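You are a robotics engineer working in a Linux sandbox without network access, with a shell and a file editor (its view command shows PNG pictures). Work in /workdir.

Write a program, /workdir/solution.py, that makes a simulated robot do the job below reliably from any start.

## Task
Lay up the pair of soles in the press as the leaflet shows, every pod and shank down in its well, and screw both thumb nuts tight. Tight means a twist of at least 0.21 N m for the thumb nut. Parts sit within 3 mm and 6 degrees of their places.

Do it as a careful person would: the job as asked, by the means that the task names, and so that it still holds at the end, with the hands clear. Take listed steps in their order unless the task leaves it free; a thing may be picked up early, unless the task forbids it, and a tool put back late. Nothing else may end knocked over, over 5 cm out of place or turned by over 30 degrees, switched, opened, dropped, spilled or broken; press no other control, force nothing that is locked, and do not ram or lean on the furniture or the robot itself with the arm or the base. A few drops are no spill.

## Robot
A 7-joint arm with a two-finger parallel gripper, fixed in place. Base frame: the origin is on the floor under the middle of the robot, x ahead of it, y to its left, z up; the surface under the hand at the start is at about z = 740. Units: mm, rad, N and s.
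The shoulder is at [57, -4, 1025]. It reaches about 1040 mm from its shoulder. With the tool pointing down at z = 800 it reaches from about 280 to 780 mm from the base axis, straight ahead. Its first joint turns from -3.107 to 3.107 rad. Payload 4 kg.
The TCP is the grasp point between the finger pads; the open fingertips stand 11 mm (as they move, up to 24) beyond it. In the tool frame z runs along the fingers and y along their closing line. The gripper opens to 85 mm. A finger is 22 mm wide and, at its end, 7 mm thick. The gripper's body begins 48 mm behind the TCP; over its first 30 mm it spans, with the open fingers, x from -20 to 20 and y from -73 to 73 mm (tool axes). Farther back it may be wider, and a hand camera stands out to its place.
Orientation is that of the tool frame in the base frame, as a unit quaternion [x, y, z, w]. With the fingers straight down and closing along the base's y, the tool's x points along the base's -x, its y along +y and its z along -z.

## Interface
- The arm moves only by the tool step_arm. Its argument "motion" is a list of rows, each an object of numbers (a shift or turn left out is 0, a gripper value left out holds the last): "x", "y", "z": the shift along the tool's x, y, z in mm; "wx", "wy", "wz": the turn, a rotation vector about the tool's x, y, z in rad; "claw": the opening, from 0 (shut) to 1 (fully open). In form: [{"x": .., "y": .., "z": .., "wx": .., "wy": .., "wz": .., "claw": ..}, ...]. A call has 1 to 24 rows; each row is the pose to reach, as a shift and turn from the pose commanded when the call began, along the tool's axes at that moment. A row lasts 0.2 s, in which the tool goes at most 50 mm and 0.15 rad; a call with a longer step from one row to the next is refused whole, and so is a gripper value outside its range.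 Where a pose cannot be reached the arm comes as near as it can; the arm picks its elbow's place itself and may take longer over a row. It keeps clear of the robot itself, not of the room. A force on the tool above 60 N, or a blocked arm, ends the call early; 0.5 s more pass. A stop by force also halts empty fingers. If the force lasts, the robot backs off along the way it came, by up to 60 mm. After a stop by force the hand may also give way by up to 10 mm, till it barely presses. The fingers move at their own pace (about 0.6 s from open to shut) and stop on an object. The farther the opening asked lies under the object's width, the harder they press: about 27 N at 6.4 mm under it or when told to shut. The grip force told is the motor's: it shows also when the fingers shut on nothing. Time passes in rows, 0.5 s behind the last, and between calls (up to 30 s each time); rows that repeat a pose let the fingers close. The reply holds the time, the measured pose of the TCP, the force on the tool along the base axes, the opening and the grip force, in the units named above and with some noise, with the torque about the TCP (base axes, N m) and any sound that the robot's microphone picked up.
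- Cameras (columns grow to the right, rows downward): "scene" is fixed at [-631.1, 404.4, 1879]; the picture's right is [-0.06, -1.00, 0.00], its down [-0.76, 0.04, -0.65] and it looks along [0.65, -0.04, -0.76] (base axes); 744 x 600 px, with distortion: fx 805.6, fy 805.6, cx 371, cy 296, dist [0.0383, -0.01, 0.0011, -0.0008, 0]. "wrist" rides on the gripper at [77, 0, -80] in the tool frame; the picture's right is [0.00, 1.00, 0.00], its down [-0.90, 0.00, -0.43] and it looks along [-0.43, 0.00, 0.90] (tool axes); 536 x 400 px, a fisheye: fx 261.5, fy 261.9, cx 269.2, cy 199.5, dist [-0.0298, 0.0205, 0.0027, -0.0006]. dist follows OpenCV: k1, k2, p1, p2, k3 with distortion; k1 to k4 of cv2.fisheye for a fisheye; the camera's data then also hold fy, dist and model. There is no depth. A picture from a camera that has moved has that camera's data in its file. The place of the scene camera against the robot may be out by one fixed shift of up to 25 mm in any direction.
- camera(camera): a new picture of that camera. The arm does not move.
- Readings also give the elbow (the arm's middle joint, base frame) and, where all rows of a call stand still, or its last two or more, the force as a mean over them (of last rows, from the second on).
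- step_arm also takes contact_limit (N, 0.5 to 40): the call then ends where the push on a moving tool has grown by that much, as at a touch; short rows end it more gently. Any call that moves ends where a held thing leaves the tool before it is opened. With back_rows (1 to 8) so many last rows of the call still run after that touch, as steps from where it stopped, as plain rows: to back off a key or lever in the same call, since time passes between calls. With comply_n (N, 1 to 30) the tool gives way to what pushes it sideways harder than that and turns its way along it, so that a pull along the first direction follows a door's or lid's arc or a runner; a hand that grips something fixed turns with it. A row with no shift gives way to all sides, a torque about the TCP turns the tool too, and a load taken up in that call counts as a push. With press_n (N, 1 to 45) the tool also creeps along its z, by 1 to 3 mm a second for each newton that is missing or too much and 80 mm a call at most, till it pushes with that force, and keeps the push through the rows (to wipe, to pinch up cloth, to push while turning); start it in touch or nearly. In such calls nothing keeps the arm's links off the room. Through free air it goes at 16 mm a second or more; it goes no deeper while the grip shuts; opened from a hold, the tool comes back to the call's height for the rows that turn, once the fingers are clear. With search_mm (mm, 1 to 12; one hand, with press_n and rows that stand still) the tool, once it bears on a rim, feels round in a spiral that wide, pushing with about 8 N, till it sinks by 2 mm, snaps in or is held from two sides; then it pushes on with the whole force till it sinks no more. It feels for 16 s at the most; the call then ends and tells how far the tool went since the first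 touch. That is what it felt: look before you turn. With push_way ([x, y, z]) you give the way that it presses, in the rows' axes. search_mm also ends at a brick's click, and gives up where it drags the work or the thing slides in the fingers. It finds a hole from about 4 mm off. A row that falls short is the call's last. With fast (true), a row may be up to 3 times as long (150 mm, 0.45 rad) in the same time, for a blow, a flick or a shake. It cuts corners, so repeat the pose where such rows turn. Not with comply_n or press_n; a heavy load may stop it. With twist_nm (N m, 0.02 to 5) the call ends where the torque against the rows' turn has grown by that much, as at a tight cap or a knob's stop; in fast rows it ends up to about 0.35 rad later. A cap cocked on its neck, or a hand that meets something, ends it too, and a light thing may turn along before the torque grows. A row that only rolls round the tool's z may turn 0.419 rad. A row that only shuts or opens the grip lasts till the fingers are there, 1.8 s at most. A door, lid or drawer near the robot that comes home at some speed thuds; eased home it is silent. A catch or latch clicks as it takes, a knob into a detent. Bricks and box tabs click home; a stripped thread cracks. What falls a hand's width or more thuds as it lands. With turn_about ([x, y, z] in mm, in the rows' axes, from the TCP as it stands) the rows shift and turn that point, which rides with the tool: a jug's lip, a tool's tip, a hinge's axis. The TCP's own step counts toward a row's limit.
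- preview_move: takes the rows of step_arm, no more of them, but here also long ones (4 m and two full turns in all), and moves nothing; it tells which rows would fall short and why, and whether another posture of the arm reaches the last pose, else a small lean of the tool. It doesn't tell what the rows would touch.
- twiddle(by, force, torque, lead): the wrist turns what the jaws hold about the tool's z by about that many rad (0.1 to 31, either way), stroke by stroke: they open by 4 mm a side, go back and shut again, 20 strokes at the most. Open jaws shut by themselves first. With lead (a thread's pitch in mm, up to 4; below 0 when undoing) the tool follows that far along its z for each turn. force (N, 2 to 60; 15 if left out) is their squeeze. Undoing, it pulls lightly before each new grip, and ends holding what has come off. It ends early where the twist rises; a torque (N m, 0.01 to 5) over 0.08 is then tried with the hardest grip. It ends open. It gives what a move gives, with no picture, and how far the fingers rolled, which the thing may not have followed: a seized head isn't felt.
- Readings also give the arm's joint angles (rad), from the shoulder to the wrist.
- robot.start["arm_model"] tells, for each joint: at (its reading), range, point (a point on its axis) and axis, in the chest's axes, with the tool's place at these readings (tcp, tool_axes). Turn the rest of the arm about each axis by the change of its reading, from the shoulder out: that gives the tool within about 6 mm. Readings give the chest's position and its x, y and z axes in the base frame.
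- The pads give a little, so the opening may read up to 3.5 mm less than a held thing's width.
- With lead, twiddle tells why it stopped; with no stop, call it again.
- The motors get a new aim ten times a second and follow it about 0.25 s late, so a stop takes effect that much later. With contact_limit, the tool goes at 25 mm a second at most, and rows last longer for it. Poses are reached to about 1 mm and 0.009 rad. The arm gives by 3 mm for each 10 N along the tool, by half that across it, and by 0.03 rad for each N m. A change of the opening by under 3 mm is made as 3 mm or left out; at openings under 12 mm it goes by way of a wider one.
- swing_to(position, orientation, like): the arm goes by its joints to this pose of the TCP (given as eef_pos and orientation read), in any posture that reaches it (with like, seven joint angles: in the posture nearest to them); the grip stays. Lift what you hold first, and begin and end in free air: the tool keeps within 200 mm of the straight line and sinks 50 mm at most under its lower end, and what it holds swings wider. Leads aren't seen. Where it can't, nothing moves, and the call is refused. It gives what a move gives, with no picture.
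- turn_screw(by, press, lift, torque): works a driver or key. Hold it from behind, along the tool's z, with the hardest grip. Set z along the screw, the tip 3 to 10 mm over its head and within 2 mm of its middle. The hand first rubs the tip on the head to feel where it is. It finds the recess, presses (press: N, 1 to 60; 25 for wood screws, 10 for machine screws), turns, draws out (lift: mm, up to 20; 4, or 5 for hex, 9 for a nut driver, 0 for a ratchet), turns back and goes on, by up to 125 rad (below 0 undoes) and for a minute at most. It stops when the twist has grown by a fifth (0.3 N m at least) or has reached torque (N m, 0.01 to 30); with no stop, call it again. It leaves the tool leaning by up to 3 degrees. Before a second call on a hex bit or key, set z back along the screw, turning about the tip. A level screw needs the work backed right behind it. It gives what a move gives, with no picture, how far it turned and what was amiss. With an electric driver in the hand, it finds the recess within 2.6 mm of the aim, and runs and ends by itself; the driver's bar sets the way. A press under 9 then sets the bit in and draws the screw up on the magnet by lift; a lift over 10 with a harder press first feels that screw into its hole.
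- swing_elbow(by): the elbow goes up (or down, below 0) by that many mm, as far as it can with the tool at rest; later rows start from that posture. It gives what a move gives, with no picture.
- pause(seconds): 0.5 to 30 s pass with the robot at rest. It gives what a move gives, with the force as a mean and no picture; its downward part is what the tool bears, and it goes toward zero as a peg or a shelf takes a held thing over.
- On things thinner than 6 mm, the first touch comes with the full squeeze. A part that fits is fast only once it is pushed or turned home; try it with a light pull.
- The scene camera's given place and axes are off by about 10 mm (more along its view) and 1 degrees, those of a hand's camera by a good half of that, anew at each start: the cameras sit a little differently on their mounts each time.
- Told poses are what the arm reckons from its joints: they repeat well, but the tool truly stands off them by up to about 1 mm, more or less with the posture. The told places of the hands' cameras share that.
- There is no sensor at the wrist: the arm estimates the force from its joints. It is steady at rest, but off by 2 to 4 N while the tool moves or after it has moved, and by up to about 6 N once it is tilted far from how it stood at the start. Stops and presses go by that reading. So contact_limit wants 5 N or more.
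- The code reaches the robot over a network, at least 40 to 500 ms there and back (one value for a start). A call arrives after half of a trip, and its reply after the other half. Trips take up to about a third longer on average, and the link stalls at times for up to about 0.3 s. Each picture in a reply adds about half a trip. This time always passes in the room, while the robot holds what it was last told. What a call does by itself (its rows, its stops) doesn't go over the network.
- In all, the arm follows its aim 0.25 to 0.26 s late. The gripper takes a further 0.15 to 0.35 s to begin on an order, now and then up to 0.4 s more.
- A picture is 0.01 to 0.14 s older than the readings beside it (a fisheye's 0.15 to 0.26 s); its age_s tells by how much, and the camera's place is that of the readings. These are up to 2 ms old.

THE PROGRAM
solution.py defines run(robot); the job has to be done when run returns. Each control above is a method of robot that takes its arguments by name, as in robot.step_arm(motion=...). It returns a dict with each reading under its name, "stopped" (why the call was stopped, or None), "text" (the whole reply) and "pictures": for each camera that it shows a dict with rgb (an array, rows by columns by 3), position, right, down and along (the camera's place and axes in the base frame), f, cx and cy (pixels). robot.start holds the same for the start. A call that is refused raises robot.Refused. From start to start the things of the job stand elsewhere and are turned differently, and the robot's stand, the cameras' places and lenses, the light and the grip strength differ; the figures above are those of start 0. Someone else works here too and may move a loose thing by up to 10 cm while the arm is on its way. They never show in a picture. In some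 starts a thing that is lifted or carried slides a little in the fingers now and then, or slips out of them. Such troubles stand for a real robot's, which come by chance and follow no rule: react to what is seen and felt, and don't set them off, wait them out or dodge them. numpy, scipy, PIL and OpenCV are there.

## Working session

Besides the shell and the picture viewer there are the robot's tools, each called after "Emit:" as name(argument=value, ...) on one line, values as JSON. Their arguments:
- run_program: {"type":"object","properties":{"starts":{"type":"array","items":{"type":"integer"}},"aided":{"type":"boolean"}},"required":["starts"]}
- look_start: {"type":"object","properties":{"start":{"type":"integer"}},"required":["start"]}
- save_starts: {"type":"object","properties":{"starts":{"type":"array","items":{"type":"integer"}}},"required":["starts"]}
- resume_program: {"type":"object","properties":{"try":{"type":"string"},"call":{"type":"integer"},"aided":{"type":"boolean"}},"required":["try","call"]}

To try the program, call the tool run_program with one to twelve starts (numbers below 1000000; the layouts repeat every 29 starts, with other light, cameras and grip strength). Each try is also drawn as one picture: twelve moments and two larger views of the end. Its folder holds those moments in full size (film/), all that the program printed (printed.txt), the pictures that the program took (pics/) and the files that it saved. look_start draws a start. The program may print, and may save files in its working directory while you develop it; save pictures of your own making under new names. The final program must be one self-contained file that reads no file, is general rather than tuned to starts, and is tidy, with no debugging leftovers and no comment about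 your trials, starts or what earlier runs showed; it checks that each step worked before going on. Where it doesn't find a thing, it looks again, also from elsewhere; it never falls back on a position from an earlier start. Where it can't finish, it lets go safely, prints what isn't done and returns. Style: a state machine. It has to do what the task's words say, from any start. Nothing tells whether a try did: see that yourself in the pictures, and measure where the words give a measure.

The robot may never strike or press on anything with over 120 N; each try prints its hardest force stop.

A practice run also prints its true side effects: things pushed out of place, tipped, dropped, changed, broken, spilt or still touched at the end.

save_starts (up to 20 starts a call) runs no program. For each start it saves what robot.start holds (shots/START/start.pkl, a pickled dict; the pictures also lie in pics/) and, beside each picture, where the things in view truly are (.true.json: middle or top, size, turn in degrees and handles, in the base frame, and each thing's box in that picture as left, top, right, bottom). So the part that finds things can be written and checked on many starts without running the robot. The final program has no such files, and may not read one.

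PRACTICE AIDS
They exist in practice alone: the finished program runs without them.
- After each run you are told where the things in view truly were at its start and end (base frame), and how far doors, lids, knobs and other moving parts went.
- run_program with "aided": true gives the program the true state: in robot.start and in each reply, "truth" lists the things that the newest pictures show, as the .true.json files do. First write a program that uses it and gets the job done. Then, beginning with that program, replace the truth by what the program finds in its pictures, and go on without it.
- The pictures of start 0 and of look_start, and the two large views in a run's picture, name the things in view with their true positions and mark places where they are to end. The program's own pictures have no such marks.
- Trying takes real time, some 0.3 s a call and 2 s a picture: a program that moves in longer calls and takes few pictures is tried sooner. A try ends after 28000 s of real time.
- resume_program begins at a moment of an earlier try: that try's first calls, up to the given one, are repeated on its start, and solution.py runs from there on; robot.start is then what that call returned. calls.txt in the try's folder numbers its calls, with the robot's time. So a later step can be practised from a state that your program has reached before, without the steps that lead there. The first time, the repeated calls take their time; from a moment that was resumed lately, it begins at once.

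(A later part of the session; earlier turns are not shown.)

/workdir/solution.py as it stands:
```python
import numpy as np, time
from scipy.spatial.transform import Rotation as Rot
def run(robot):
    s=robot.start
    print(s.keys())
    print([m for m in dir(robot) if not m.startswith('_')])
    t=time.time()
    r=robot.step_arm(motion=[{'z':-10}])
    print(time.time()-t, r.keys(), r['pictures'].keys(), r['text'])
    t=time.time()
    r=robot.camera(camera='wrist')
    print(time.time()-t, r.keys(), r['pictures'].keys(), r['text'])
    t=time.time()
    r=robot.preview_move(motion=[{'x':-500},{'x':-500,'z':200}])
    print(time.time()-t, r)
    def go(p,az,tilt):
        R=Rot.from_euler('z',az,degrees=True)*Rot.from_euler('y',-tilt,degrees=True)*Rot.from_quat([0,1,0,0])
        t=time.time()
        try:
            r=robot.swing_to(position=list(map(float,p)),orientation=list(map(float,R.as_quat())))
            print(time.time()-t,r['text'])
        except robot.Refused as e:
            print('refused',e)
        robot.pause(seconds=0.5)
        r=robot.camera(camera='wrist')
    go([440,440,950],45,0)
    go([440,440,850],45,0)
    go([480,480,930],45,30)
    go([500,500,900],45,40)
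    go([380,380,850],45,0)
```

View /workdir/tmp/a.png

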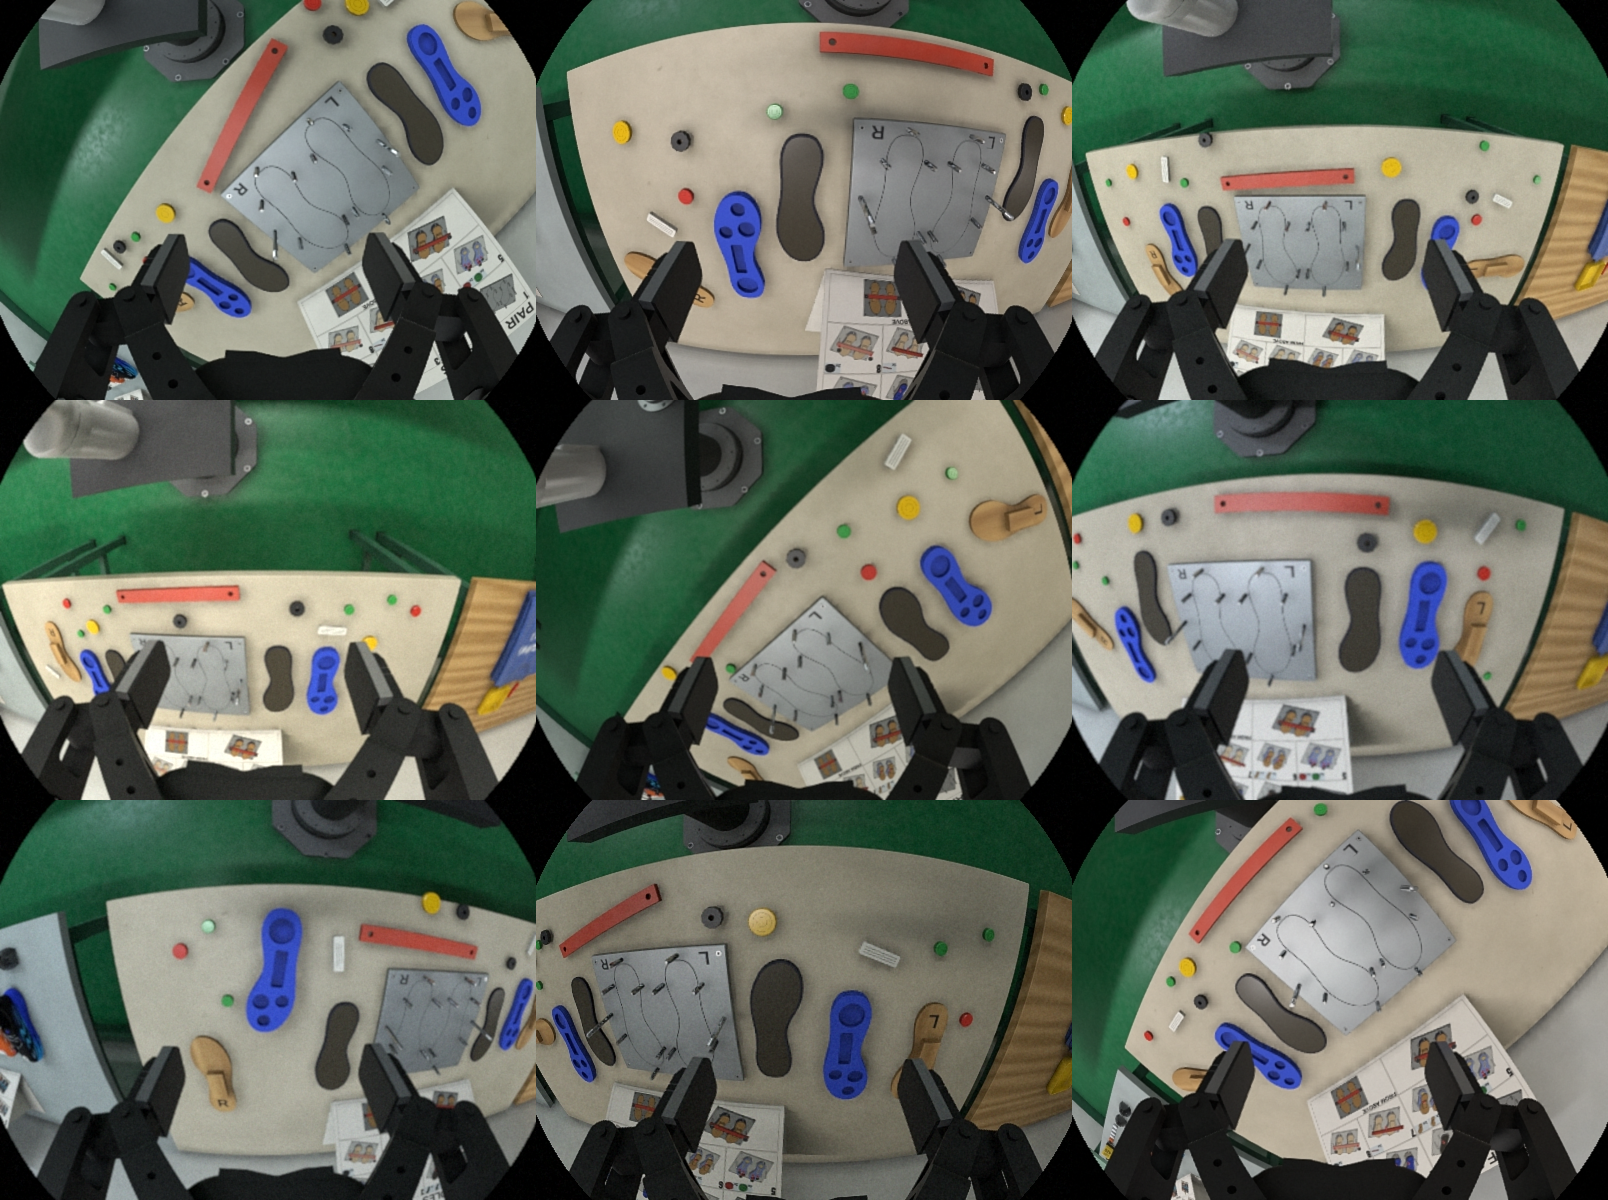

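```bash
mkdir -p /workdir/src && cd /workdir && cat > src/a_geom.py <<'EOF'
import numpy as np, cv2
from scipy.spatial.transform import Rotation as Rot
TABLE = 740.0
def rotz(a):
    c, s = np.cos(a), np.sin(a)
    return np.array([[c, -s, 0], [s, c, 0], [0, 0, 1.0]])
def rotv(v):
    return Rot.from_rotvec(np.asarray(v, float)).as_matrix()
def logr(R):
    return Rot.from_matrix(R).as_rotvec()
def wrap(a):
    return (a + np.pi) % (2 * np.pi) - np.pi
def pose(R=None, p=(0, 0, 0)):
    T = np.eye(4)
    if R is not None: T[:3, :3] = R
    T[:3, 3] = p
    return T
def inv(T):
    return pose(T[:3, :3].T, -T[:3, :3].T @ T[:3, 3])
def apply(T, P):
    return np.asarray(P, float) @ T[:3, :3].T + T[:3, 3]
def down(heading, tilt=0.0):
    """tool x toward heading; tilt>0 leans the fingers toward +x"""
    return rotz(heading) @ rotv([0, -tilt, 0]) @ np.diag([1.0, -1.0, -1.0])
class Lens:
    def __init__(s, d):
        s.fx, s.fy, s.cx, s.cy = d['f'], d.get('fy', d['f']), d['cx'], d['cy']
        s.k = np.array(d['dist'], float); s.fish = d.get('model') == 'fisheye'
    def project(s, P):
        x, y, z = P[..., 0], P[..., 1], P[..., 2]
        if s.fish:
            r = np.hypot(x, y) + 1e-9; t = np.arctan2(r, z); t2 = t * t
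            g = t * (1 + t2 * (s.k[0] + t2 * (s.k[1] + t2 * (s.k[2] + t2 * s.k[3])))) / r
            a, b = x * g, y * g
        else:
            x, y = x / z, y / z; r2 = x * x + y * y
            k1, k2, p1, p2, k3 = s.k; g = 1 + r2 * (k1 + r2 * (k2 + r2 * k3))
            a = x * g + 2 * p1 * x * y + p2 * (r2 + 2 * x * x); b = y * g + p1 * (r2 + 2 * y * y) + 2 * p2 * x * y
        return np.stack([s.fx * a + s.cx, s.fy * b + s.cy], -1)
    def rays(s, uv):
        uv = np.asarray(uv, float)
        a, b = (uv[..., 0] - s.cx) / s.fx, (uv[..., 1] - s.cy) / s.fy
        d = np.hypot(a, b) + 1e-12; t = d.copy()
        for _ in range(8):
            t2 = t * t
            t = d / (1 + t2 * (s.k[0] + t2 * (s.k[1] + t2 * (s.k[2] + t2 * s.k[3]))))
        return np.stack([a / d * np.sin(t), b / d * np.sin(t), np.cos(t)], -1)
def cam_pose(d):
    R = np.array([d['right'], d['down'], d['along']], float).T
    U, _, V = np.linalg.svd(R)
    return pose(U @ V, d['position'])
EOF
cat > tmp/dev.py <<'EOF'
import sys,json,glob,os
sys.path.insert(0,'/workdir/src')
from a_geom import *
from PIL import Image
np.set_printoptions(precision=3,suppress=True,linewidth=200)
def load(f):
    d=json.load(open(f.replace('.png','.json'))); d['rgb']=np.array(Image.open(f).convert('RGB')); return d
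def ortho(d,Tc,Tf,xr,yr,z,res):
    L=Lens(d)
    X,Y=np.meshgrid(np.arange(xr[0],xr[1],res),np.arange(yr[1],yr[0],-res))
    P=apply(inv(Tc)@Tf,np.stack([X,Y,np.full_like(X,z)],-1))
    uv=L.project(P).astype(np.float32)
    return cv2.remap(d['rgb'],uv[...,0],uv[...,1],cv2.INTER_CUBIC)
def hit(d,Tc,uv,z):
    r=Lens(d).rays(uv)@Tc[:3,:3].T
    return Tc[:3,3]+r*((z-Tc[2,3])/r[...,2])[...,None]
EOF
python3 - <<'EOF'
import sys; sys.path.insert(0,'/workdir/tmp')
from dev import *
d=load('/workdir/runs/003_start0/pics/007_wrist.png'); T=cam_pose(d)
uv=np.array([[238,70],[641,62],[611,387],[277,392],[195,93],[705,19]])/1.7
P=hit(d,T,uv,748); print(P, P[:4].mean(0), np.linalg.norm(np.roll(P[:4],1,0)-P[:4],axis=1))
d=load('/workdir/runs/003_start0/pics/021_wrist.png'); T=cam_pose(d)
P=hit(d,T,np.array([[200,712-680],[720,697-680]])/1.7,748); print(P,P.mean(0))
EOF
```

```text
[[443.844 237.371 748.   ]
 [257.082 423.348 748.   ]
 [424.914 592.924 748.   ]
 [615.577 410.099 748.   ]
 [475.689 219.026 748.   ]
 [192.155 428.38  748.   ]] [435.355 415.935 748.   ] [243.572 263.566 238.587 264.154]
[[362.079 199.422 748.   ]
 [194.758 356.444 748.   ]] [278.418 277.933 748.   ]
```

```bash
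cd /workdir && cat > src/b_arm.py <<'EOF'
J1 = np.array([60.0, 0.0])
def hdg(T):
    y = T[:3, 1]
    return np.arctan2(y[0], -y[1])
def tilt_of(T):
    h = hdg(T)
    return np.arctan2(T[0, 2] * np.cos(h) + T[1, 2] * np.sin(h), -T[2, 2])
def azim(p):
    return np.arctan2(p[1] - J1[1], p[0] - J1[0])
class Arm:
    def __init__(s, robot):
        s.robot = robot; s.take(robot.start); s.cmd = s.T.copy(); s.claw = 1.0
    def take(s, r):
        s.r = r
        s.T = pose(Rot.from_quat(r['orientation']).as_matrix(), r['eef_pos'])
        s.q = np.array(r['joint angles']); s.gap = r['finger_gap']; s.force = np.array(r['contact_force'])
        return r
    def rows(s, poses, claws=None, **kw):
        B = inv(s.cmd); rows = []
        for i, T in enumerate(poses):
            D = B @ T
            row = dict(zip(('x', 'y', 'z', 'wx', 'wy', 'wz'), map(float, np.r_[D[:3, 3], logr(D[:3, :3])])))
            if claws is not None and claws[i] is not None: row['claw'] = float(claws[i])
            rows.append(row)
        r = s.take(s.robot.step_arm(motion=rows, **kw))
        s.cmd = s.T.copy() if r['stopped'] else poses[-1].copy()
        return r
    def follow(s, poses, **kw):
        for i in range(0, len(poses), 20):
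            r = s.rows(poses[i:i + 20], **kw)
            if r['stopped']: break
        return r
    def line(s, T, step=40.0, hold=0, **kw):
        A = s.cmd; w = logr(A[:3, :3].T @ T[:3, :3]); d = T[:3, 3] - A[:3, 3]
        n = max(1, int(np.ceil(max(np.linalg.norm(d) / step, np.linalg.norm(w) / 0.14))))
        return s.follow([pose(A[:3, :3] @ rotv(w * k / n), A[:3, 3] + d * k / n) for k in range(1, n + 1)] + [T] * hold, **kw)
    def roll(s):
        a = hdg(s.cmd) - azim(s.cmd[:3, 3])
        return s.q[6] + wrap(a - s.q[6])
    def travel(s, p, roll, tilt=0.0, hold=1):
        p0 = s.cmd[:3, 3]; p = np.asarray(p, float)
        a = np.array([np.linalg.norm(p0[:2] - J1), azim(p0), p0[2], s.roll(), tilt_of(s.cmd)])
        b = np.array([np.linalg.norm(p[:2] - J1), azim(p), p[2], roll, tilt])
        def at(t):
            r, az, z, ro, ti = a + (b - a) * t
            return pose(down(az + ro, ti), [J1[0] + r * np.cos(az), J1[1] + r * np.sin(az), z])
        d = b - a
        n = int(np.ceil(max(np.linalg.norm([d[0], d[1] * max(a[0], b[0]), d[2]]) / 46, np.hypot(d[1] + d[3], d[4]) / 0.135, 1)))
        return s.follow([at(k / n) for k in range(1, n + 1)] + [at(1)] * hold)
    def grip(s, gap):
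        return s.rows([s.cmd], [gap / 85.0])
EOF
cat > tmp/exp1.py <<'EOF'
def run(robot):
    np.set_printoptions(precision=3,suppress=True,linewidth=200)
    A=Arm(robot)
    def rep(tag):
        E=inv(A.cmd)@A.T
        print(tag,'t',A.r['clock'],'err',A.T[:3,3]-A.cmd[:3,3],logr(E[:3,:3])*1000,'q',A.q,'F',A.force,A.r['stopped'],'gap',A.gap)
    def view(C,roll,h,tilt=0,off=0.18,tag=''):
        C=np.array(C,float); az=azim(C); hd=az+roll
        R=down(hd,tilt)
        cam=np.r_[C+h*np.tan(off-tilt)*np.array([np.cos(hd),np.sin(hd)]),TABLE+h]
        p=cam-R@np.array([77,0,-80.])
        A.travel(p,hd-azim(p),tilt)
        r=robot.camera(camera='wrist')
        rep(tag)
        return r
    C=[435,416]
    for roll,h,tilt in [(3.14,300,0),(3.14,220,0),(2.3,260,0),(1.57,300,0),(1.57,220,0),(0.8,260,0),(0,300,0),(0,220,0),(0,260,0.3),(0,260,-0.15),(-0.8,260,0),(-1.57,300,0),(-1.57,220,0),(-1.57,250,-0.35),(-2.3,260,0),(-3.14,260,0),(-3.14,260,-0.3)]:
        r=view(C,roll,h,tilt,tag='plate')
    print([t['name'] for t in r['truth']])
    for C,tag in [([288,581],'Lout'),([241,705],'Rmid'),([599,312],'Rout'),([662,228],'Lmid'),([750,170],'Rboard')]:
        for roll,h,tilt in [(-1.57,200,0),(0,200,0.2),(1.57,200,0)] if tag!='Rboard' else [(0,200,0.3),(0.5,200,0.45),(-0.6,200,0.45)]:
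            r=view(C,roll,h,tilt,tag=tag)
        print([t['name'] for t in r['truth']])
    for C,tag in [([476,219],'nut'),([278,278],'bar'),([160,440],'nut2'),([30,590],'shank')]:
        for roll,h,tilt in [(-1.57,150,0),(0,150,-0.1),(1.57,200,-0.3)]:
            r=view(C,roll,h,tilt,tag=tag)
        print([t['name'] for t in r['truth']])
    # small corrections
    T0=A.cmd.copy()
    for d in [(0.5,0,0),(1,0,0),(1.5,0,0),(0,0,0),(0,0.5,0),(0,1,0),(0,0,0),(0,0,-1),(0,0,0)]:
        T=T0.copy(); T[:3,3]+=d; A.rows([T]); rep('small'+str(d))
    # touch the table
    A.travel([300,350,820],0); rep('over')
    for gap in (85,50,21,0):
        A.grip(gap)
        T=A.cmd.copy(); T[2,3]=775; A.line(T); rep('low')
        T[2,3]=740; r=A.line(T,step=2,contact_limit=6); rep('touch %d'%gap); print(A.T[:3,3],r['text'].split('\n')[0:2], r['stopped'])
        r=A.take(robot.pause(seconds=0.5)); print(A.T[:3,3],A.force)
        robot.camera(camera='wrist')
        T[2,3]=790; A.line(T); rep('up')
EOF
cat src/a_geom.py src/b_arm.py tmp/exp1.py > solution.py
```

```text
(no output)
```

Emit:
run_program(starts=[0], aided=true)

```text
start 0: the program ran to its end; ended at 195 s after 128 calls; force stops 0; side effects: none; picture: runs/004_start0/film.png
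truly, at the start (base frame, mm): left outsole middle [288.0, 581.0, 744.0], turned -45.0 degrees; left midsole middle [662.0, 228.0, 748.0], turned -45.0 degrees; left press board middle [141.0, 810.0, 752.0], turned -40.0 degrees; yellow heel pod middle [34.0, 524.0, 745.0], turned -134.0 degrees; red ball pod middle [132.0, 456.0, 745.0], turned 34.0 degrees; green small pod middle [-90.0, 656.0, 745.0], turned 18.0 degrees; green small pod middle [7.0, 583.0, 745.0], turned -65.0 degrees; white arch shank middle [41.0, 631.0, 745.0], turned -162.0 degrees; right outsole middle [599.0, 312.0, 744.0], turned -47.0 degrees; right midsole middle [241.0, 705.0, 748.0], turned -60.0 degrees; right press board middle [776.0, 159.0, 752.0], turned -35.0 degrees; yellow heel pod middle [425.0, 153.0, 745.0], turned 95.0 degrees; red ball pod middle [579.0, 36.0, 745.0], turned -38.0 degrees; green small pod middle [489.0, 132.0, 745.0], turned 27.0 degrees; green small pod middle [508.0, 87.0, 745.0], turned -53.0 degrees; white arch shank middle [729.0, -28.0, 745.0], turned -9.0 degrees
truly, at the end (base frame, mm): left outsole middle [288.0, 581.0, 744.0], turned -45.0 degrees; left midsole middle [662.0, 228.0, 748.0], turned -45.0 degrees; left press board middle [141.0, 810.0, 752.0], turned -40.0 degrees; yellow heel pod middle [34.0, 524.0, 745.0], turned -134.0 degrees; red ball pod middle [132.0, 456.0, 745.0], turned 34.0 degrees; green small pod middle [-90.0, 656.0, 745.0], turned 18.0 degrees; green small pod middle [7.0, 583.0, 745.0], turned -65.0 degrees; white arch shank middle [41.0, 631.0, 745.0], turned -162.0 degrees; right outsole middle [599.0, 312.0, 744.0], turned -47.0 degrees; right midsole middle [241.0, 705.0, 748.0], turned -60.0 degrees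; right press board middle [776.0, 159.0, 752.0], turned -35.0 degrees; yellow heel pod middle [425.0, 153.0, 745.0], turned 95.0 degrees; red ball pod middle [579.0, 36.0, 745.0], turned -38.0 degrees; green small pod middle [489.0, 132.0, 745.0], turned 27.0 degrees; green small pod middle [508.0, 87.0, 745.0], turned -53.0 degrees; white arch shank middle [729.0, -28.0, 745.0], turned -9.0 degrees
-0.25   1.911  0.269  0.6   -0.241] F [ 1.   0.6 -0.5] None gap 85.1
low t 175.2 err [-0.5  0.3 -0.4] [ 1.77   0.932 -2.308] q [ 0.805  0.693 -0.234  1.92   0.279  0.56  -0.253] F [-0.2  1.3 -1.3] None gap 50.2
touch 50 t 177.9 err [0. 0. 0.] [0. 0. 0.] q [ 0.817  0.723 -0.22   1.923  0.29   0.525 -0.262] F [ 0.6 -0.2 -1.4] stopped in row 10: the force on the tool changed by as much as was asked; the commanded pose now lies on the row's line, as far along as the tool got gap 50.5
[299.8 350.9 761.1] ['clock: 177.9', 'eef_pos: [299.8, 350.9, 761.1]'] stopped in row 10: the force on the tool changed by as much as was asked; the commanded pose now lies on the row's line, as far along as the tool got
[300.  351.  761.1] [ 0.7 -0.2 -2. ]
up t 180.3 err [-0.2 -0.4  0.4] [ 1.769  0.932 -4.076] q [ 0.794  0.66  -0.248  1.915  0.269  0.599 -0.241] F [ 0.   0.2 -1.1] None gap 50.5
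low t 182.6 err [ 0.3 -0.4  0.2] [ 1.77   0.932 -2.308] q [ 0.803  0.691 -0.234  1.92   0.278  0.56  -0.25 ] F [ 0.6  1.5 -0.6] None gap 21.1
touch 21 t 185.1 err [0. 0. 0.] [0. 0. 0.] q [ 0.812  0.714 -0.222  1.927  0.286  0.531 -0.257] F [ 1.9  1.3 -0.5] stopped in row 9: the force on the tool changed by as much as was asked; the commanded pose now lies on the row's line, as far along as the tool got gap 21.1
[300.  349.8 764.3] ['clock: 185.1', 'eef_pos: [300.0, 349.8, 764.3]'] stopped in row 9: the force on the tool changed by as much as was asked; the commanded pose now lies on the row's line, as far along as the tool got
[300.1 349.6 764.3] [ 1.8  1.2 -1. ]
up t 187.7 err [-0.3 -0.2  0. ] [1.769 0.932 4.865] q [ 0.798  0.661 -0.244  1.913  0.265  0.599 -0.246] F [ 0.4 -0.8 -3.2] None gap 21.1
low t 189.9 err [ 0.3  0.  -0.2] [1.769 0.932 4.865] q [ 0.806  0.693 -0.23   1.92   0.274  0.562 -0.255] F [ 1.5  0.9 -2.2] None gap 0.0
touch 0 t 192.2 err [0. 0. 0.] [0. 0. 0.] q [ 0.815  0.716 -0.22   1.923  0.283  0.532 -0.262] F [ 1.   0.1 -1.4] stopped in row 8: the force on the tool changed by as much as was asked; the commanded pose now lies on the row's line, as far along as the tool got gap 0.0
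[300.  350.  764.2] ['clock: 192.2', 'eef_pos: [300.0, 350.0, 764.2]'] stopped in row 8: the force on the tool changed by as much as was asked; the commanded pose now lies on the row's line, as far along as the tool got
[300.3 350.  764.2] [ 1.2  0.2 -1.9]
up t 194.7 err [-0.5  0.1 -0.1] [ 0.932 -1.77  -6.78 ] q [ 0.798  0.661 -0.246  1.911  0.267  0.604 -0.239] F [ 1.3 -0.3 -2.4] None gap 0.0
```

```bash
cd /workdir; sed -e 's/  */ /g' runs/004_start0/printed.txt | cut -c1-210 | head -72; ls runs/004_start0/pics/*wrist.png | wc -l
```

```text
plate t 3.0 err [ 0.169 0.379 -0.6 ] [ 2.64 -1.017 1.378] q [ 0.414 0.951 -1.112 1.061 0.82 1.541 2.662] F [ 1.1 0. -1.6] None gap 85.1
plate t 4.7 err [-0.395 0.582 0.3 ] [ 2.64 -1.017 1.378] q [ 0.424 1.049 -1.052 1.126 0.873 1.398 2.63 ] F [ 0.8 -1.2 -2.6] None gap 85.1
plate t 7.3 err [-0.088 0.131 -0.2 ] [-1.996 2.004 1.592] q [ 0.394 0.923 -0.939 1.15 0.712 1.386 1.894] F [ 1.3 0.2 -1.6] None gap 85.1
plate t 9.8 err [-0.233 0.617 0.5 ] [ 1.149 -2.585 0.227] q [ 0.419 0.799 -0.822 1.168 0.565 1.396 1.234] F [ 0.5 -0.7 -3.1] None gap 85.1
plate t 11.4 err [ 0.262 0.273 -0.1 ] [0. 0. 0.227] q [ 0.387 0.876 -0.778 1.297 0.616 1.21 1.211] F [ 1.5 -0.9 -1.5] None gap 85.1
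plate t 13.9 err [-0.369 0.123 0. ] [-2.828 -0.094 2.716] q [ 0.468 0.733 -0.616 1.339 0.429 1.201 0.52 ] F [ 1.3 0.3 -1. ] None gap 85.1
plate t 16.3 err [-0.496 0.145 0.3 ] [0.201 4.467 5.609] q [ 0.588 0.651 -0.454 1.283 0.283 1.265 -0.211] F [ 1.3 0.4 -1.2] None gap 85.1
plate t 18.0 err [-0.249 -0.443 -0.2 ] [0.201 4.469 2.971] q [ 0.586 0.703 -0.426 1.47 0.316 1.035 -0.25 ] F [ 1.5 -0.2 -2.6] None gap 85.1
plate t 19.9 err [ 0.415 -0.036 0.382] [ 2.653 -0.132 0.727] q [ 0.517 0.429 -0.426 1.932 0.367 0.538 -0.333] F [ 0. 1.2 -2.6] None gap 85.1
plate t 22.1 err [-0.447 0.182 0.195] [-0.113 3.074 3.188] q [ 0.757 0.812 -0.18 1.019 0.122 1.47 -0.079] F [ 1.6 1.2 -2.5] None gap 85.1
plate t 24.7 err [-0.133 0.304 0.9 ] [ 0.037 -1.999 3.188] q [ 0.874 0.648 0.002 1.349 -0.002 1.145 -0.838] F [ 1.2 0.3 -2.2] None gap 85.1
plate t 27.1 err [-0.043 0.409 0.2 ] [ 0.717 1.867 -2.632] q [ 0.976 0.661 0.192 1.196 -0.12 1.293 -1.522] F [ 1.2 0.3 -1.3] None gap 85.1
plate t 28.8 err [-0.923 0.271 -0.1 ] [ 0.717 1.868 -4.501] q [ 1. 0.738 0.178 1.325 -0.133 1.091 -1.534] F [ 0.6 1.1 -2.4] None gap 85.1
plate t 30.8 err [-0.024 -0.449 0.447] [-2.736 0.054 1.141] q [ 0.586 0.74 0.035 1.166 -0.368 1.354 -1.19 ] F [ 1.1 0.1 -1.9] None gap 85.1
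plate t 33.2 err [-0.8 -0.115 0.4 ] [2.825 0.153 0.436] q [ 1.047 0.747 0.346 1.187 -0.244 1.243 -2.173] F [ 1.3 1.1 -2.3] None gap 85.1
plate t 35.9 err [0.157 0.217 0.4 ] [-0.198 -4.469 0.094] q [ 1.089 0.796 0.538 1.143 -0.391 1.295 -2.885] F [ 0.4 -0.1 -1.7] None gap 85.1
plate t 37.7 err [-0.497 -0.118 0.672] [ 0.307 -1.145 1.05 ] q [ 1.237 0.433 0.567 1.754 -0.382 0.742 -2.801] F [ 1.3 -0.3 -2.2] None gap 85.1
['left outsole', 'left midsole', 'left press board', 'yellow heel pod', 'red ball pod', 'green small pod', 'green small pod', 'white arch shank', 'right outsole', 'right midsole', 'right press board', 'yellow h
Lout t 42.0 err [-0.188 0.396 0.3 ] [-1.113 -5.894 -1.117] q [ 1.288 0.911 0.073 1.026 -0.066 1.21 -1.593] F [ 0.3 -0.1 -1.7] None gap 85.1
Lout t 45.6 err [ 0.023 -0.021 0.503] [-0.358 3.305 -0.944] q [ 1.002 0.695 -0.309 1.609 0.323 0.679 -0.258] F [ 0.3 1.4 -1.6] None gap 85.1
Lout t 49.2 err [ 0.112 0.364 -0.2 ] [ 2.709 3.556 -0.745] q [ 0.857 1.016 -0.696 1.005 0.599 1.3 1.312] F [ 0.5 -0.7 -2.8] None gap 85.1
['left outsole', 'left midsole', 'left press board', 'yellow heel pod', 'red ball pod', 'green small pod', 'green small pod', 'white arch shank', 'right outsole', 'right midsole', 'right press board', 'yellow h
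Rmid t 55.9 err [ 6.139 -7.566 0.2 ] [ 5.958 -0.75 -128.42 ] q [ 1.361 1.358 -0.115 0.037 0.113 1.738 -1.487] F [ 0.7 0.8 -1.8] None gap 85.1
Rmid t 59.6 err [15.209 -3.325 0.103] [ 30.821 9.532 -128.636] q [ 1.091 0.915 -0.398 1.168 0.358 0.913 -0.052] F [-1. 1.3 -2.5] None gap 85.1
Rmid t 62.9 err [ 1.677 -4.871 -1.6 ] [-14.84 26.072 59.118] q [ 1.239 1.37 -0.555 0.04 0.525 1.724 1.566] F [ 1.6 -0.1 -0.6] None gap 85.1
['left outsole', 'left midsole', 'left press board', 'yellow heel pod', 'red ball pod', 'green small pod', 'green small pod', 'white arch shank', 'right outsole', 'right midsole', 'right press board', 'yellow h
Rout t 71.0 err [-18.929 -21.627 -14.1 ] [ -7.781 -25.529 60.257] q [ 0.658 0.86 0.199 1.194 -0.197 1.112 -1.543] F [ 0.9 0.9 -1.3] None gap 85.1
Rout t 74.6 err [-22.981 -18.752 -14.697] [ 11.465 -10.633 61.767] q [ 0.37 0.658 -0.204 1.723 0.201 0.588 -0.213] F [ 0.4 0.2 -3. ] None gap 85.1
Rout t 78.3 err [-22.915 -23.941 -17.1 ] [ 7.798 25.514 55.913] q [ 0.127 0.958 -0.654 1.185 0.543 1.176 1.264] F [ 0.3 2.4 -2.8] None gap 85.1
['left outsole', 'left midsole', 'left press board', 'yellow heel pod', 'red ball pod', 'green small pod', 'green small pod', 'white arch shank', 'right outsole', 'right midsole', 'right press board', 'yellow h
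Lmid t 85.2 err [-24.088 -25.562 -18. ] [-13.12 -22.537 59.043] q [ 0.447 0.906 0.127 1.105 -0.136 1.15 -1.578] F [ 1.4 0.6 -1.9] None gap 85.1
Lmid t 88.9 err [-27.249 -22.484 -17.597] [ 15.256 -14.804 59.079] q [ 0.148 0.703 -0.283 1.656 0.283 0.632 -0.258] F [ 1.3 1.5 -2.7] None gap 85.1
Lmid t 92.5 err [-28.052 -26.515 -19.7 ] [19.851 25.202 55.836] q [-0.035 1.021 -0.709 1.08 0.595 1.251 1.269] F [ 0.7 0.9 -2. ] None gap 85.1
['left outsole', 'left midsole', 'left press board', 'yellow heel pod', 'red ball pod', 'green small pod', 'green small pod', 'white arch shank', 'right outsole', 'right midsole', 'right press board', 'yellow h
Rboard t 96.4 err [-30.014 -26.689 -19.818] [ 11.136 -14.546 59.247] q [ 0.059 0.764 -0.225 1.574 0.262 0.543 -0.225] F [-0.2 -0.2 -2.5] None gap 85.1
Rboard t 98.4 err [-32.915 -26.685 -21.172] [ 0.959 1.738 61.936] q [-0.394 0.86 -0.618 1.669 0.374 0.398 0.396] F [ 0.2 1.4 -2.6] None gap 85.1
Rboard t 101.7 err [-27.724 -25.934 -19.272] [-14.49 -25.673 58.901] q [ 0.696 0.801 0.403 1.613 0.056 0.48 -0.915] F [ 2.3 0.1 -3.7] None gap 85.1
['left outsole', 'left midsole', 'left press board', 'yellow heel pod', 'red ball pod', 'green small pod', 'green small pod', 'white arch shank', 'right outsole', 'right midsole', 'right press board', 'yellow h
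nut t 104.3 err [-25.011 -12.964 -12.8 ] [ -9.329 -27.092 56.166] q [ 0.805 0.674 0.34 1.847 -0.374 0.695 -1.381] F [ 0.5 0.2 -2.2] None gap 85.1
nut t 108.0 err [-27.905 -12.782 -14.487] [30.928 -6.432 50.895] q [ 0.394 0.63 -0.101 1.887 0.045 0.733 -0.082] F [ 1.8 0.3 -1.1] None gap 85.1
nut t 111.6 err [-25.381 -16.026 -14.428] [27.125 25.672 49.719] q [ 0.422 0.6 -0.382 1.735 0.559 1.023 0.909] F [ 2.3 -0.4 -3.3] None gap 85.1
['left outsole', 'left midsole', 'left press board', 'yellow heel pod', 'red ball pod', 'green small pod', 'green small pod', 'white arch shank', 'right outsole', 'right midsole', 'right press board', 'yellow h
bar t 117.8 err [-20.963 -1.24 -8. ] [ 2.216 -30.399 64.09 ] q [ 1.216 0.506 0.201 2.183 -0.283 0.469 -1.517] F [ 1.1 -0.1 -1. ] None gap 85.1
bar t 121.5 err [-25.211 -2.468 -9.587] [37.661 1.172 58.093] q [ 0.717 0.49 -0.269 2.222 0.159 0.546 -0.255] F [ 0.8 0.7 -1.9] None gap 85.1
bar t 125.1 err [-20.758 -4.274 -9.228] [16.333 29.439 51.978] q [ 0.752 0.449 -0.59 2.049 0.616 0.941 0.684] F [ 2.6 -0.1 -2.3] None gap 85.1
['left outsole', 'left midsole', 'left press board', 'yellow heel pod', 'red ball pod', 'green small pod', 'green small pod', 'white arch shank', 'right outsole', 'right midsole', 'right press board', 'yellow h
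nut2 t 131.3 err [-12.923 5.823 -3.3 ] [ 11.697 -21.442 54.32 ] q [ 1.529 0.649 0.086 1.808 -0.113 0.674 -1.651] F [0.2 0.5 0.6] None gap 85.1
nut2 t 135.1 err [-15.11 2.938 -4.787] [28.479 13.055 52.098] q [ 1.103 0.653 -0.377 1.854 0.276 0.773 -0.33 ] F [ 0.4 1.4 -1.5] None gap 85.1
nut2 t 138.7 err [-11.854 1.961 -3.728] [-0.745 22.347 55.442] q [ 1.134 0.667 -0.689 1.698 0.74 1.145 0.73 ] F [ 0.3 0.4 -3.2] None gap 85.1
['left outsole', 'left midsole', 'left press board', 'yellow heel pod', 'red ball pod', 'green small pod', 'green small pod', 'white arch shank', 'right outsole', 'right midsole', 'right press board', 'yellow h
shank t 145.1 err [-4.762 13.364 2.4 ] [ 18.511 -19.53 53.597] q [ 1.691 0.908 -0.017 1.206 -0.003 1.009 -1.703] F [ 2.2 -0.3 -2.4] None gap 85.1
shank t 148.7 err [-6.906 10.215 0.913] [26.119 19.889 56.598] q [ 1.398 0.916 -0.442 1.269 0.353 1.114 -0.3 ] F [ 1.4 1. -2.7] None gap 85.1
shank t 152.3 err [-2.889 9.046 1.372] [-1.98 18.548 60.49 ] q [ 1.508 0.935 -0.628 1.093 0.777 1.395 0.981] F [ 0.8 1.1 -2.9] None gap 85.1
['left outsole', 'left midsole', 'left press board', 'yellow heel pod', 'red ball pod', 'green small pod', 'green small pod', 'white arch shank', 'right outsole', 'right midsole', 'right press board', 'yellow h
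small(0.5, 0, 0) t 153.6 err [-3.389 8.946 0.972] [-1.681 18.541 62.468] q [ 1.508 0.935 -0.628 1.093 0.777 1.395 0.979] F [ 0.8 1. -2.8] None gap 85.1
small(1, 0, 0) t 154.5 err [-2.689 8.946 0.972] [-1.681 18.541 62.468] q [ 1.504 0.935 -0.628 1.094 0.777 1.393 0.979] F [ 0.5 0.6 -2.8] None gap 85.1
small(1.5, 0, 0) t 155.4 err [-3.389 8.946 1.172] [-1.681 18.541 62.468] q [ 1.504 0.935 -0.628 1.094 0.777 1.393 0.979] F [ 0.6 0.7 -2.9] None gap 85.1
small(0, 0, 0) t 156.3 err [-2.989 8.946 1.172] [-1.681 18.541 62.468] q [ 1.508 0.935 -0.628 1.093 0.777 1.395 0.979] F [ 0.8 1.1 -2.7] None gap 85.1
small(0, 0.5, 0) t 157.3 err [-2.689 9.346 0.772] [-1.681 18.541 62.468] q [ 1.508 0.937 -0.628 1.087 0.777 1.396 0.981] F [ 1.1 1.3 -2.5] None gap 85.1
small(0, 1, 0) t 158.2 err [-2.589 8.846 0.872] [-1.681 18.541 62.468] q [ 1.508 0.937 -0.628 1.087 0.777 1.396 0.981] F [ 1.2 1.3 -2.4] None gap 85.1
small(0, 0, 0) t 159.1 err [-2.689 8.946 1.172] [-1.681 18.541 62.468] q [ 1.508 0.935 -0.628 1.093 0.777 1.395 0.979] F [ 0. 0.9 -3.2] None gap 85.1
small(0, 0, -1) t 160.0 err [-2.789 9.146 1.772] [-1.681 18.541 62.468] q [ 1.508 0.935 -0.628 1.091 0.777 1.395 0.979] F [ 0.5 1.2 -3.4] None gap 85.1
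small(0, 0, 0) t 161.0 err [-2.789 9.246 0.872] [-1.681 18.541 62.468] q [ 1.508 0.935 -0.628 1.091 0.777 1.395 0.979] F [ 0.5 1.3 -3.4] None gap 85.1
over t 165.3 err [-18.4 -5.1 -8.8] [27.571 7.743 62.995] q [ 0.784 0.593 -0.272 1.955 0.216 0.611 -0.279] F [ 0. 1.3 -0.6] None gap 85.1
low t 167.3 err [-19.3 -4.7 -9.5] [27.679 3.273 60.32 ] q [ 0.817 0.693 -0.229 1.979 0.251 0.49 -0.307] F [ 3.3 0.1 -1.4] None gap 85.1
touch 85 t 170.0 err [0. 0. 0.] [0. 0. 0.] q [ 0.833 0.723 -0.211 1.984 0.262 0.456 -0.318] F [ 1.4 1.7 -1.2] stopped in row 10: the force on the tool changed by as much as was asked; the commanded pose now lie
[280.4 345.8 752.3] ['clock: 170.0', 'eef_pos: [280.4, 345.8, 752.3]'] stopped in row 10: the force on the tool changed by as much as was asked; the commanded pose now lies on the row's line, as far along as th
[280.5 345.8 752.3] [ 1.2 1.6 -1.2]
up t 172.7 err [0.1 0.5 0. ] [ 1.769 0.932 -4.076] q [ 0.794 0.661 -0.25 1.911 0.269 0.6 -0.241] F [ 1. 0.6 -0.5] None gap 85.1
low t 175.2 err [-0.5 0.3 -0.4] [ 1.77 0.932 -2.308] q [ 0.805 0.693 -0.234 1.92 0.279 0.56 -0.253] F [-0.2 1.3 -1.3] None gap 50.2
touch 50 t 177.9 err [0. 0. 0.] [0. 0. 0.] q [ 0.817 0.723 -0.22 1.923 0.29 0.525 -0.262] F [ 0.6 -0.2 -1.4] stopped in row 10: the force on the tool changed by as much as was asked; the commanded pose now lies
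[299.8 350.9 761.1] ['clock: 177.9', 'eef_pos: [299.8, 350.9, 761.1]'] stopped in row 10: the force on the tool changed by as much as was asked; the commanded pose now lies on the row's line, as far along as th
49
```

```bash
cd /workdir && python3 - <<'EOF'
import sys; sys.path.insert(0,'/workdir/tmp')
from dev import *
fs=sorted(glob.glob('runs/004_start0/pics/*_wrist.png'))[1:]
Tf=pose(rotz(np.radians(45)),[435,416,0])
ims=[]
for i in [0,3,6,7,11,14]:
    d=load(fs[i]); ims.append(ortho(d,cam_pose(d),Tf,(-150,150),(-160,160),748,0.5))
Image.fromarray(np.vstack([np.hstack(ims[:3]),np.hstack(ims[3:])])).save('tmp/a.png')
EOF
```

```text
(no output)
```

View /workdir/tmp/a.png

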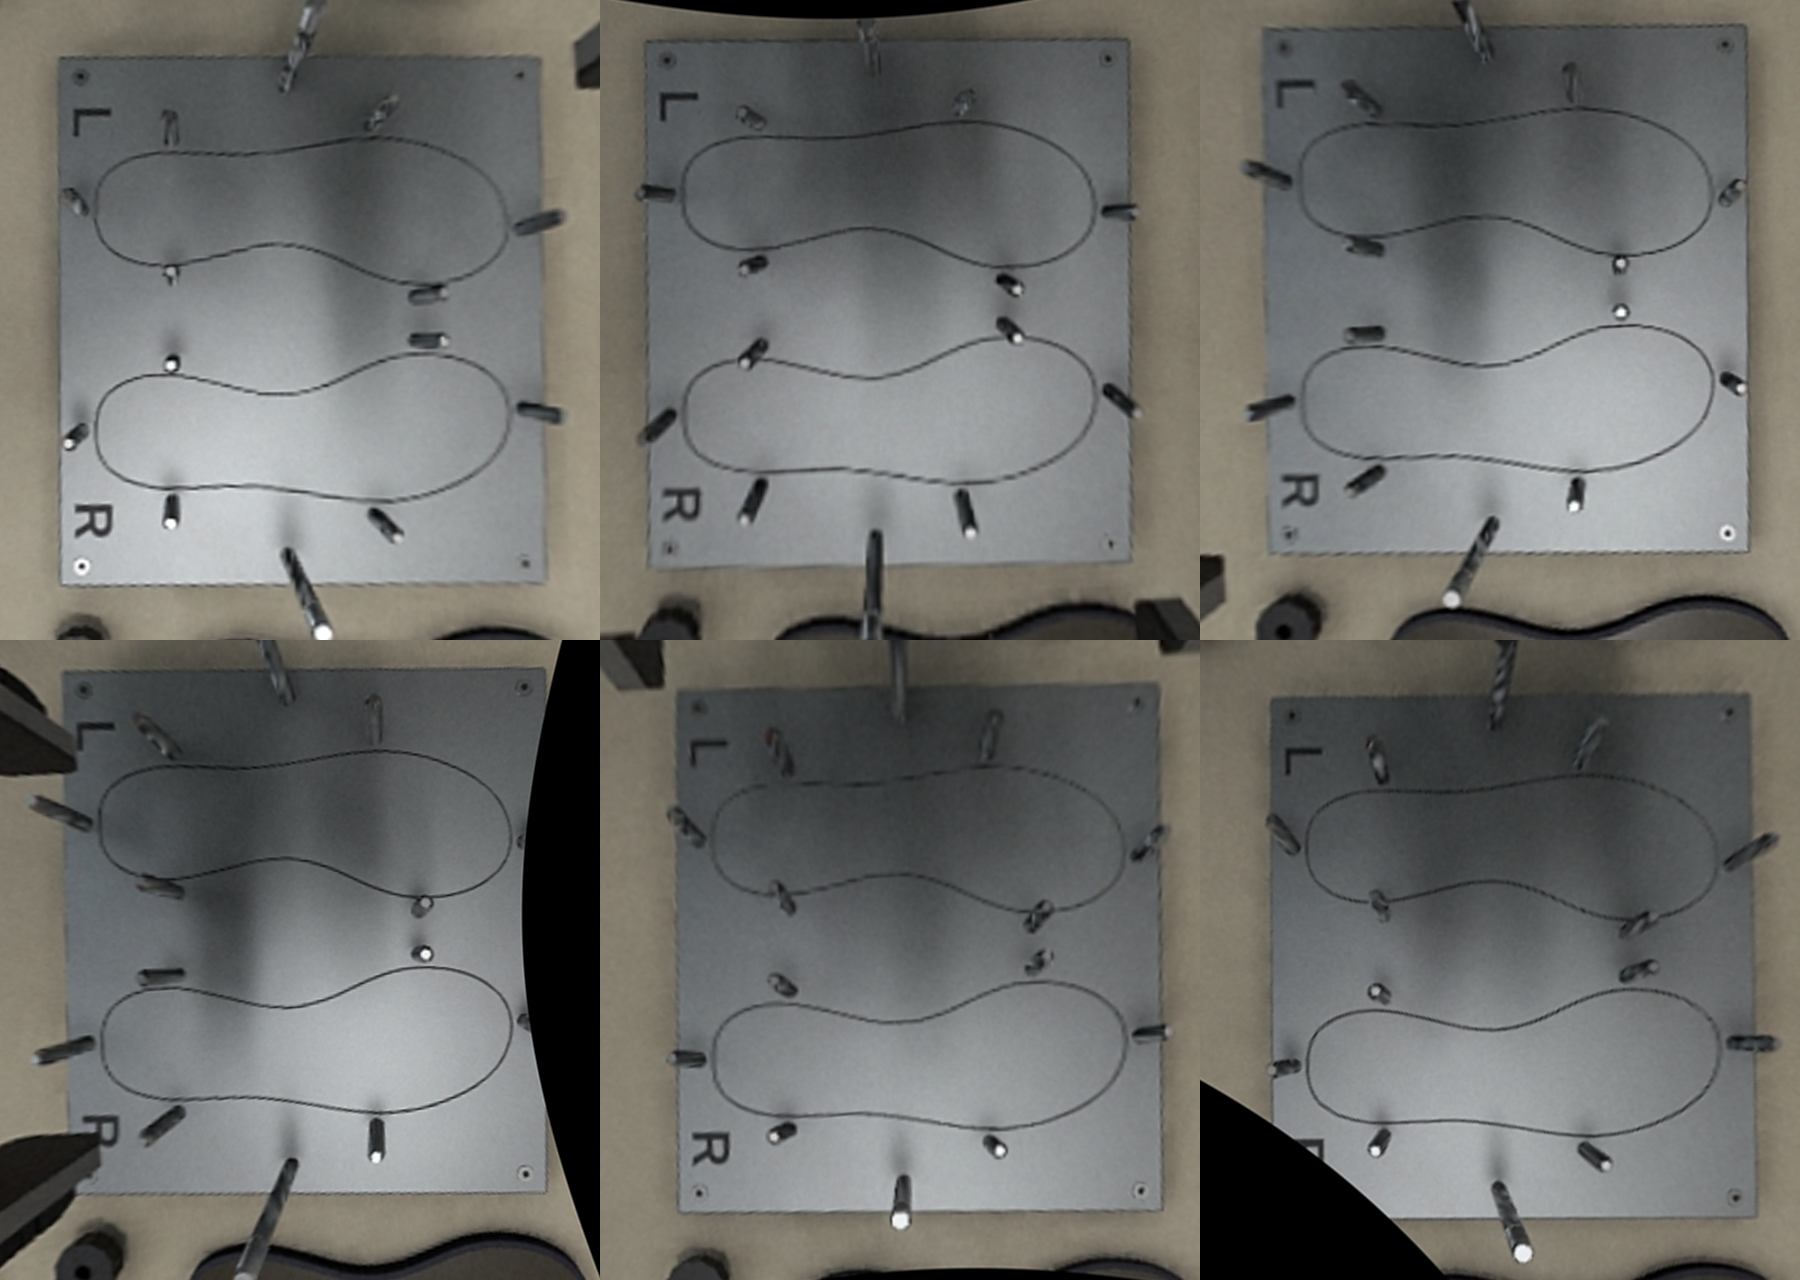

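```bash
cd /workdir && cat > tmp/ba_plate.py <<'EOF'
import sys; sys.path.insert(0,'/workdir/tmp')
from dev import *
from scipy.interpolate import CubicSpline
from scipy.optimize import least_squares
from scipy.ndimage import gaussian_filter1d
import pickle
fs=sorted(glob.glob('runs/004_start0/pics/*_wrist.png'))[1:18]
D=[load(f) for f in fs]; TC=[cam_pose(d) for d in D]; L=Lens(D[0])
G=[np.log(d['rgb'].astype(np.float32).mean(2)+5) for d in D]
uv=np.array([(94,208),(100,180),(120,160),(150,152),(200,154),(250,154),(300,148),(350,139),(385,136),(430,143),(470,162),(500,192),(508,225),(500,252),(470,277),(425,286),(380,279),(340,261),(305,247),(275,243),(240,250),(200,261),(160,264),(125,257),(101,237)],float)
c0=np.c_[(uv[:,0]-302)*.5,(320-uv[:,1])*.5]
def spl(c,n):
    cc=np.vstack([c,c[:1]]); s=np.r_[0,np.cumsum(np.linalg.norm(np.diff(cc,axis=0),axis=1))]
    sp=CubicSpline(s,cc,bc_type='periodic'); t=np.linspace(0,s[-1],n,endpoint=False); return sp(t),sp(t,1)
K=48
base,tb=spl(c0,K); nb=np.c_[-tb[:,1],tb[:,0]]; nb/=np.linalg.norm(nb,axis=1)[:,None]
def model(off,n=200):
    c=base+nb*off[:,None]; cc=np.vstack([c,c[:1]]); sp=CubicSpline(np.arange(K+1),cc,bc_type='periodic'); t=np.linspace(0,K,n,endpoint=False)
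    p,tg=sp(t),sp(t,1); tg/=np.linalg.norm(tg,axis=1)[:,None]
    P=np.vstack([p,p*[1,-1]]); Tg=np.vstack([tg,tg*[1,-1]])
    return np.c_[P,np.zeros(len(P))],np.c_[Tg,np.zeros(len(P))]
def d6(x): return pose(rotv(x[3:6]),x[:3])
def ridge(g,uv,nr,S):
    s=np.arange(-S-3,S+3.01,0.5); q=(uv[:,None]+nr[:,None]*s[None,:,None]).astype(np.float32)
    tg=np.c_[-nr[:,1],nr[:,0]].astype(np.float32)
    pr=sum(cv2.remap(g,q[...,0]+k*tg[:,:1],q[...,1]+k*tg[:,1:],cv2.INTER_CUBIC) for k in (-1,0,1))/3
    r=gaussian_filter1d(pr,1.8,axis=1,order=2)[:,6:-6]; s=s[6:-6]
    j=r[:,1:-1].argmax(1)+1; i=np.arange(len(uv)); a,b,c=r[i,j-1],r[i,j],r[i,j+1]
    o=s[j]+0.25*np.clip((a-c)/np.minimum(a-2*b+c,-1e-9),-1,1)
    ok=(b>0.004)&(uv[:,0]>6)&(uv[:,0]<530)&(uv[:,1]>6)&(uv[:,1]<394)&(np.hypot(uv[:,0]-269,uv[:,1]-200)<265)
    return o,ok
# coarse per view shift
Tf=pose(rotz(np.radians(45)),[436,416,0]); P,Tg=model(np.zeros(K))
obs=[]
for d,T,g in zip(D,TC,G):
    o=ortho(d,T,Tf,(-150,150),(-160,160),748,1.0); o=np.log(o.mean(2).astype(np.float32)+5)
    r=np.clip(cv2.GaussianBlur(o,(0,0),3)-o,0,0.15); r=cv2.GaussianBlur(r,(0,0),1)
    tm=np.zeros((260,240),np.float32)
    for h in (P[:200],P[200:]): cv2.polylines(tm,[np.c_[h[:,0]+120,130-h[:,1]].round().astype(np.int32)],True,1)
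    m=cv2.matchTemplate(r,tm-tm.mean(),cv2.TM_CCORR); j=np.unravel_index(m.argmax(),m.shape)
    sh=np.array([j[1]-30,30-j[0],748.])
    M=inv(T)@Tf@pose(None,sh)
    for S in (5,3,2):
        u=L.project(apply(M,P)); t=L.project(apply(M,P+Tg))-u; nr=np.c_[-t[:,1],t[:,0]]; nr/=np.linalg.norm(nr,axis=1)[:,None]
        o,ok=ridge(g,u,nr,S); q=u+nr*o[:,None]
        x=least_squares(lambda x:((L.project(apply(M@d6(x),P))-q)*nr).sum(1)[ok],np.zeros(6),loss='cauchy',f_scale=0.5,x_scale=[1,1,1,.01,.01,.01]).x
        M=M@d6(x)
    obs.append((q,nr,ok))
n=len(D)
def unpack(x): return x[:6],x[6:10],x[10:10+K],x[10+K:14+K],x[14+K:].reshape(n,6)
def lens(k):
    l=Lens(D[0]); l.fx*=1+k[0]; l.fy*=1+k[0]; l.cx+=k[1]; l.cy+=k[2]; l.k=l.k+[k[3],0,0,0]; return l
def Ms(x):
    dc,pp,off,k,e=unpack(x); Tp=pose(rotz(pp[3]),pp[:3])
    return [inv(T@d6(dc)@d6(ei))@Tp for T,ei in zip(TC,e)]
def res(x,kw):
    dc,pp,off,k,e=unpack(x); P,_=model(off); l=lens(k)
    r=[(((l.project(apply(M,P))-q)*nr).sum(1))[ok]/0.3 for M,(q,nr,ok) in zip(Ms(x),obs)]
    r=np.concatenate(r); r=np.sign(r)*np.sqrt(2*np.log1p(r*r/2))
    return np.r_[r,(e/[.3,.3,.3,.0006,.0006,.0006]).ravel(),off/5,k*kw]
x=np.r_[np.zeros(6),436,416,748,np.radians(45),np.zeros(K),np.zeros(4),np.zeros(6*n)]
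for it,kw in enumerate([1e5,1e5,1e5,np.array([50,.3,.3,50])]):
    x=least_squares(res,x,args=(kw,),x_scale='jac',max_nfev=15).x
    dc,pp,off,k,e=unpack(x); P,Tg=model(off); l=lens(k)
    obs=[];rs=[]
    for M,g in zip(Ms(x),G):
        u=l.project(apply(M,P)); t=l.project(apply(M,P+Tg))-u; nr=np.c_[-t[:,1],t[:,0]]; nr/=np.linalg.norm(nr,axis=1)[:,None]
        o,ok=ridge(g,u,nr,2); obs.append((u+nr*o[:,None],nr,ok)); rs.append(np.median(np.abs(o[ok])))
    print(dc[:3],dc[3:]*1000,pp,np.degrees(pp[3]),k,np.round(np.mean(rs),3),e.std(0)*[1,1,1,1e3,1e3,1e3])
    if it==2: pickle.dump(dict(dc=dc,pp=pp,P=P,e=e,Ms=Ms(x)),open('tmp/plate.pkl','wb')); print(P[:200].min(0),P[:200].max(0))
EOF
time python3 tmp/ba_plate.py
```

```text
[ 4.356  3.526 -8.673] [-4.943  5.404 13.55 ] [430.902 422.616 753.555   0.781] 44.75487103224896 [ 0.  0.  0. -0.] 0.07 [0.122 0.166 0.274 0.442 0.338 0.573]
[ 4.363  3.497 -8.613] [-4.964  5.343 13.678] [430.896 422.604 753.531   0.781] 44.74684000076888 [ 0.  0.  0. -0.] 0.068 [0.121 0.167 0.275 0.424 0.331 0.573]
[ 4.363  3.508 -8.652] [-4.966  5.339 13.694] [430.693 422.403 753.536   0.781] 44.74583472769174 [ 0.  0.  0. -0.] 0.07 [0.121 0.167 0.275 0.423 0.331 0.572]
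[-103.883   17.783    0.   ] [104.799  91.77    0.   ]
[ 4.361  2.527 -8.075] [-2.913  9.357 12.724] [430.629 422.319 753.331   0.783] 44.836253733814964 [-0.001  0.907 -1.407 -0.005] 0.066 [0.112 0.187 0.271 0.278 0.289 0.503]
real	0m10.659s
user	0m16.459s
sys	0m0.269s
```

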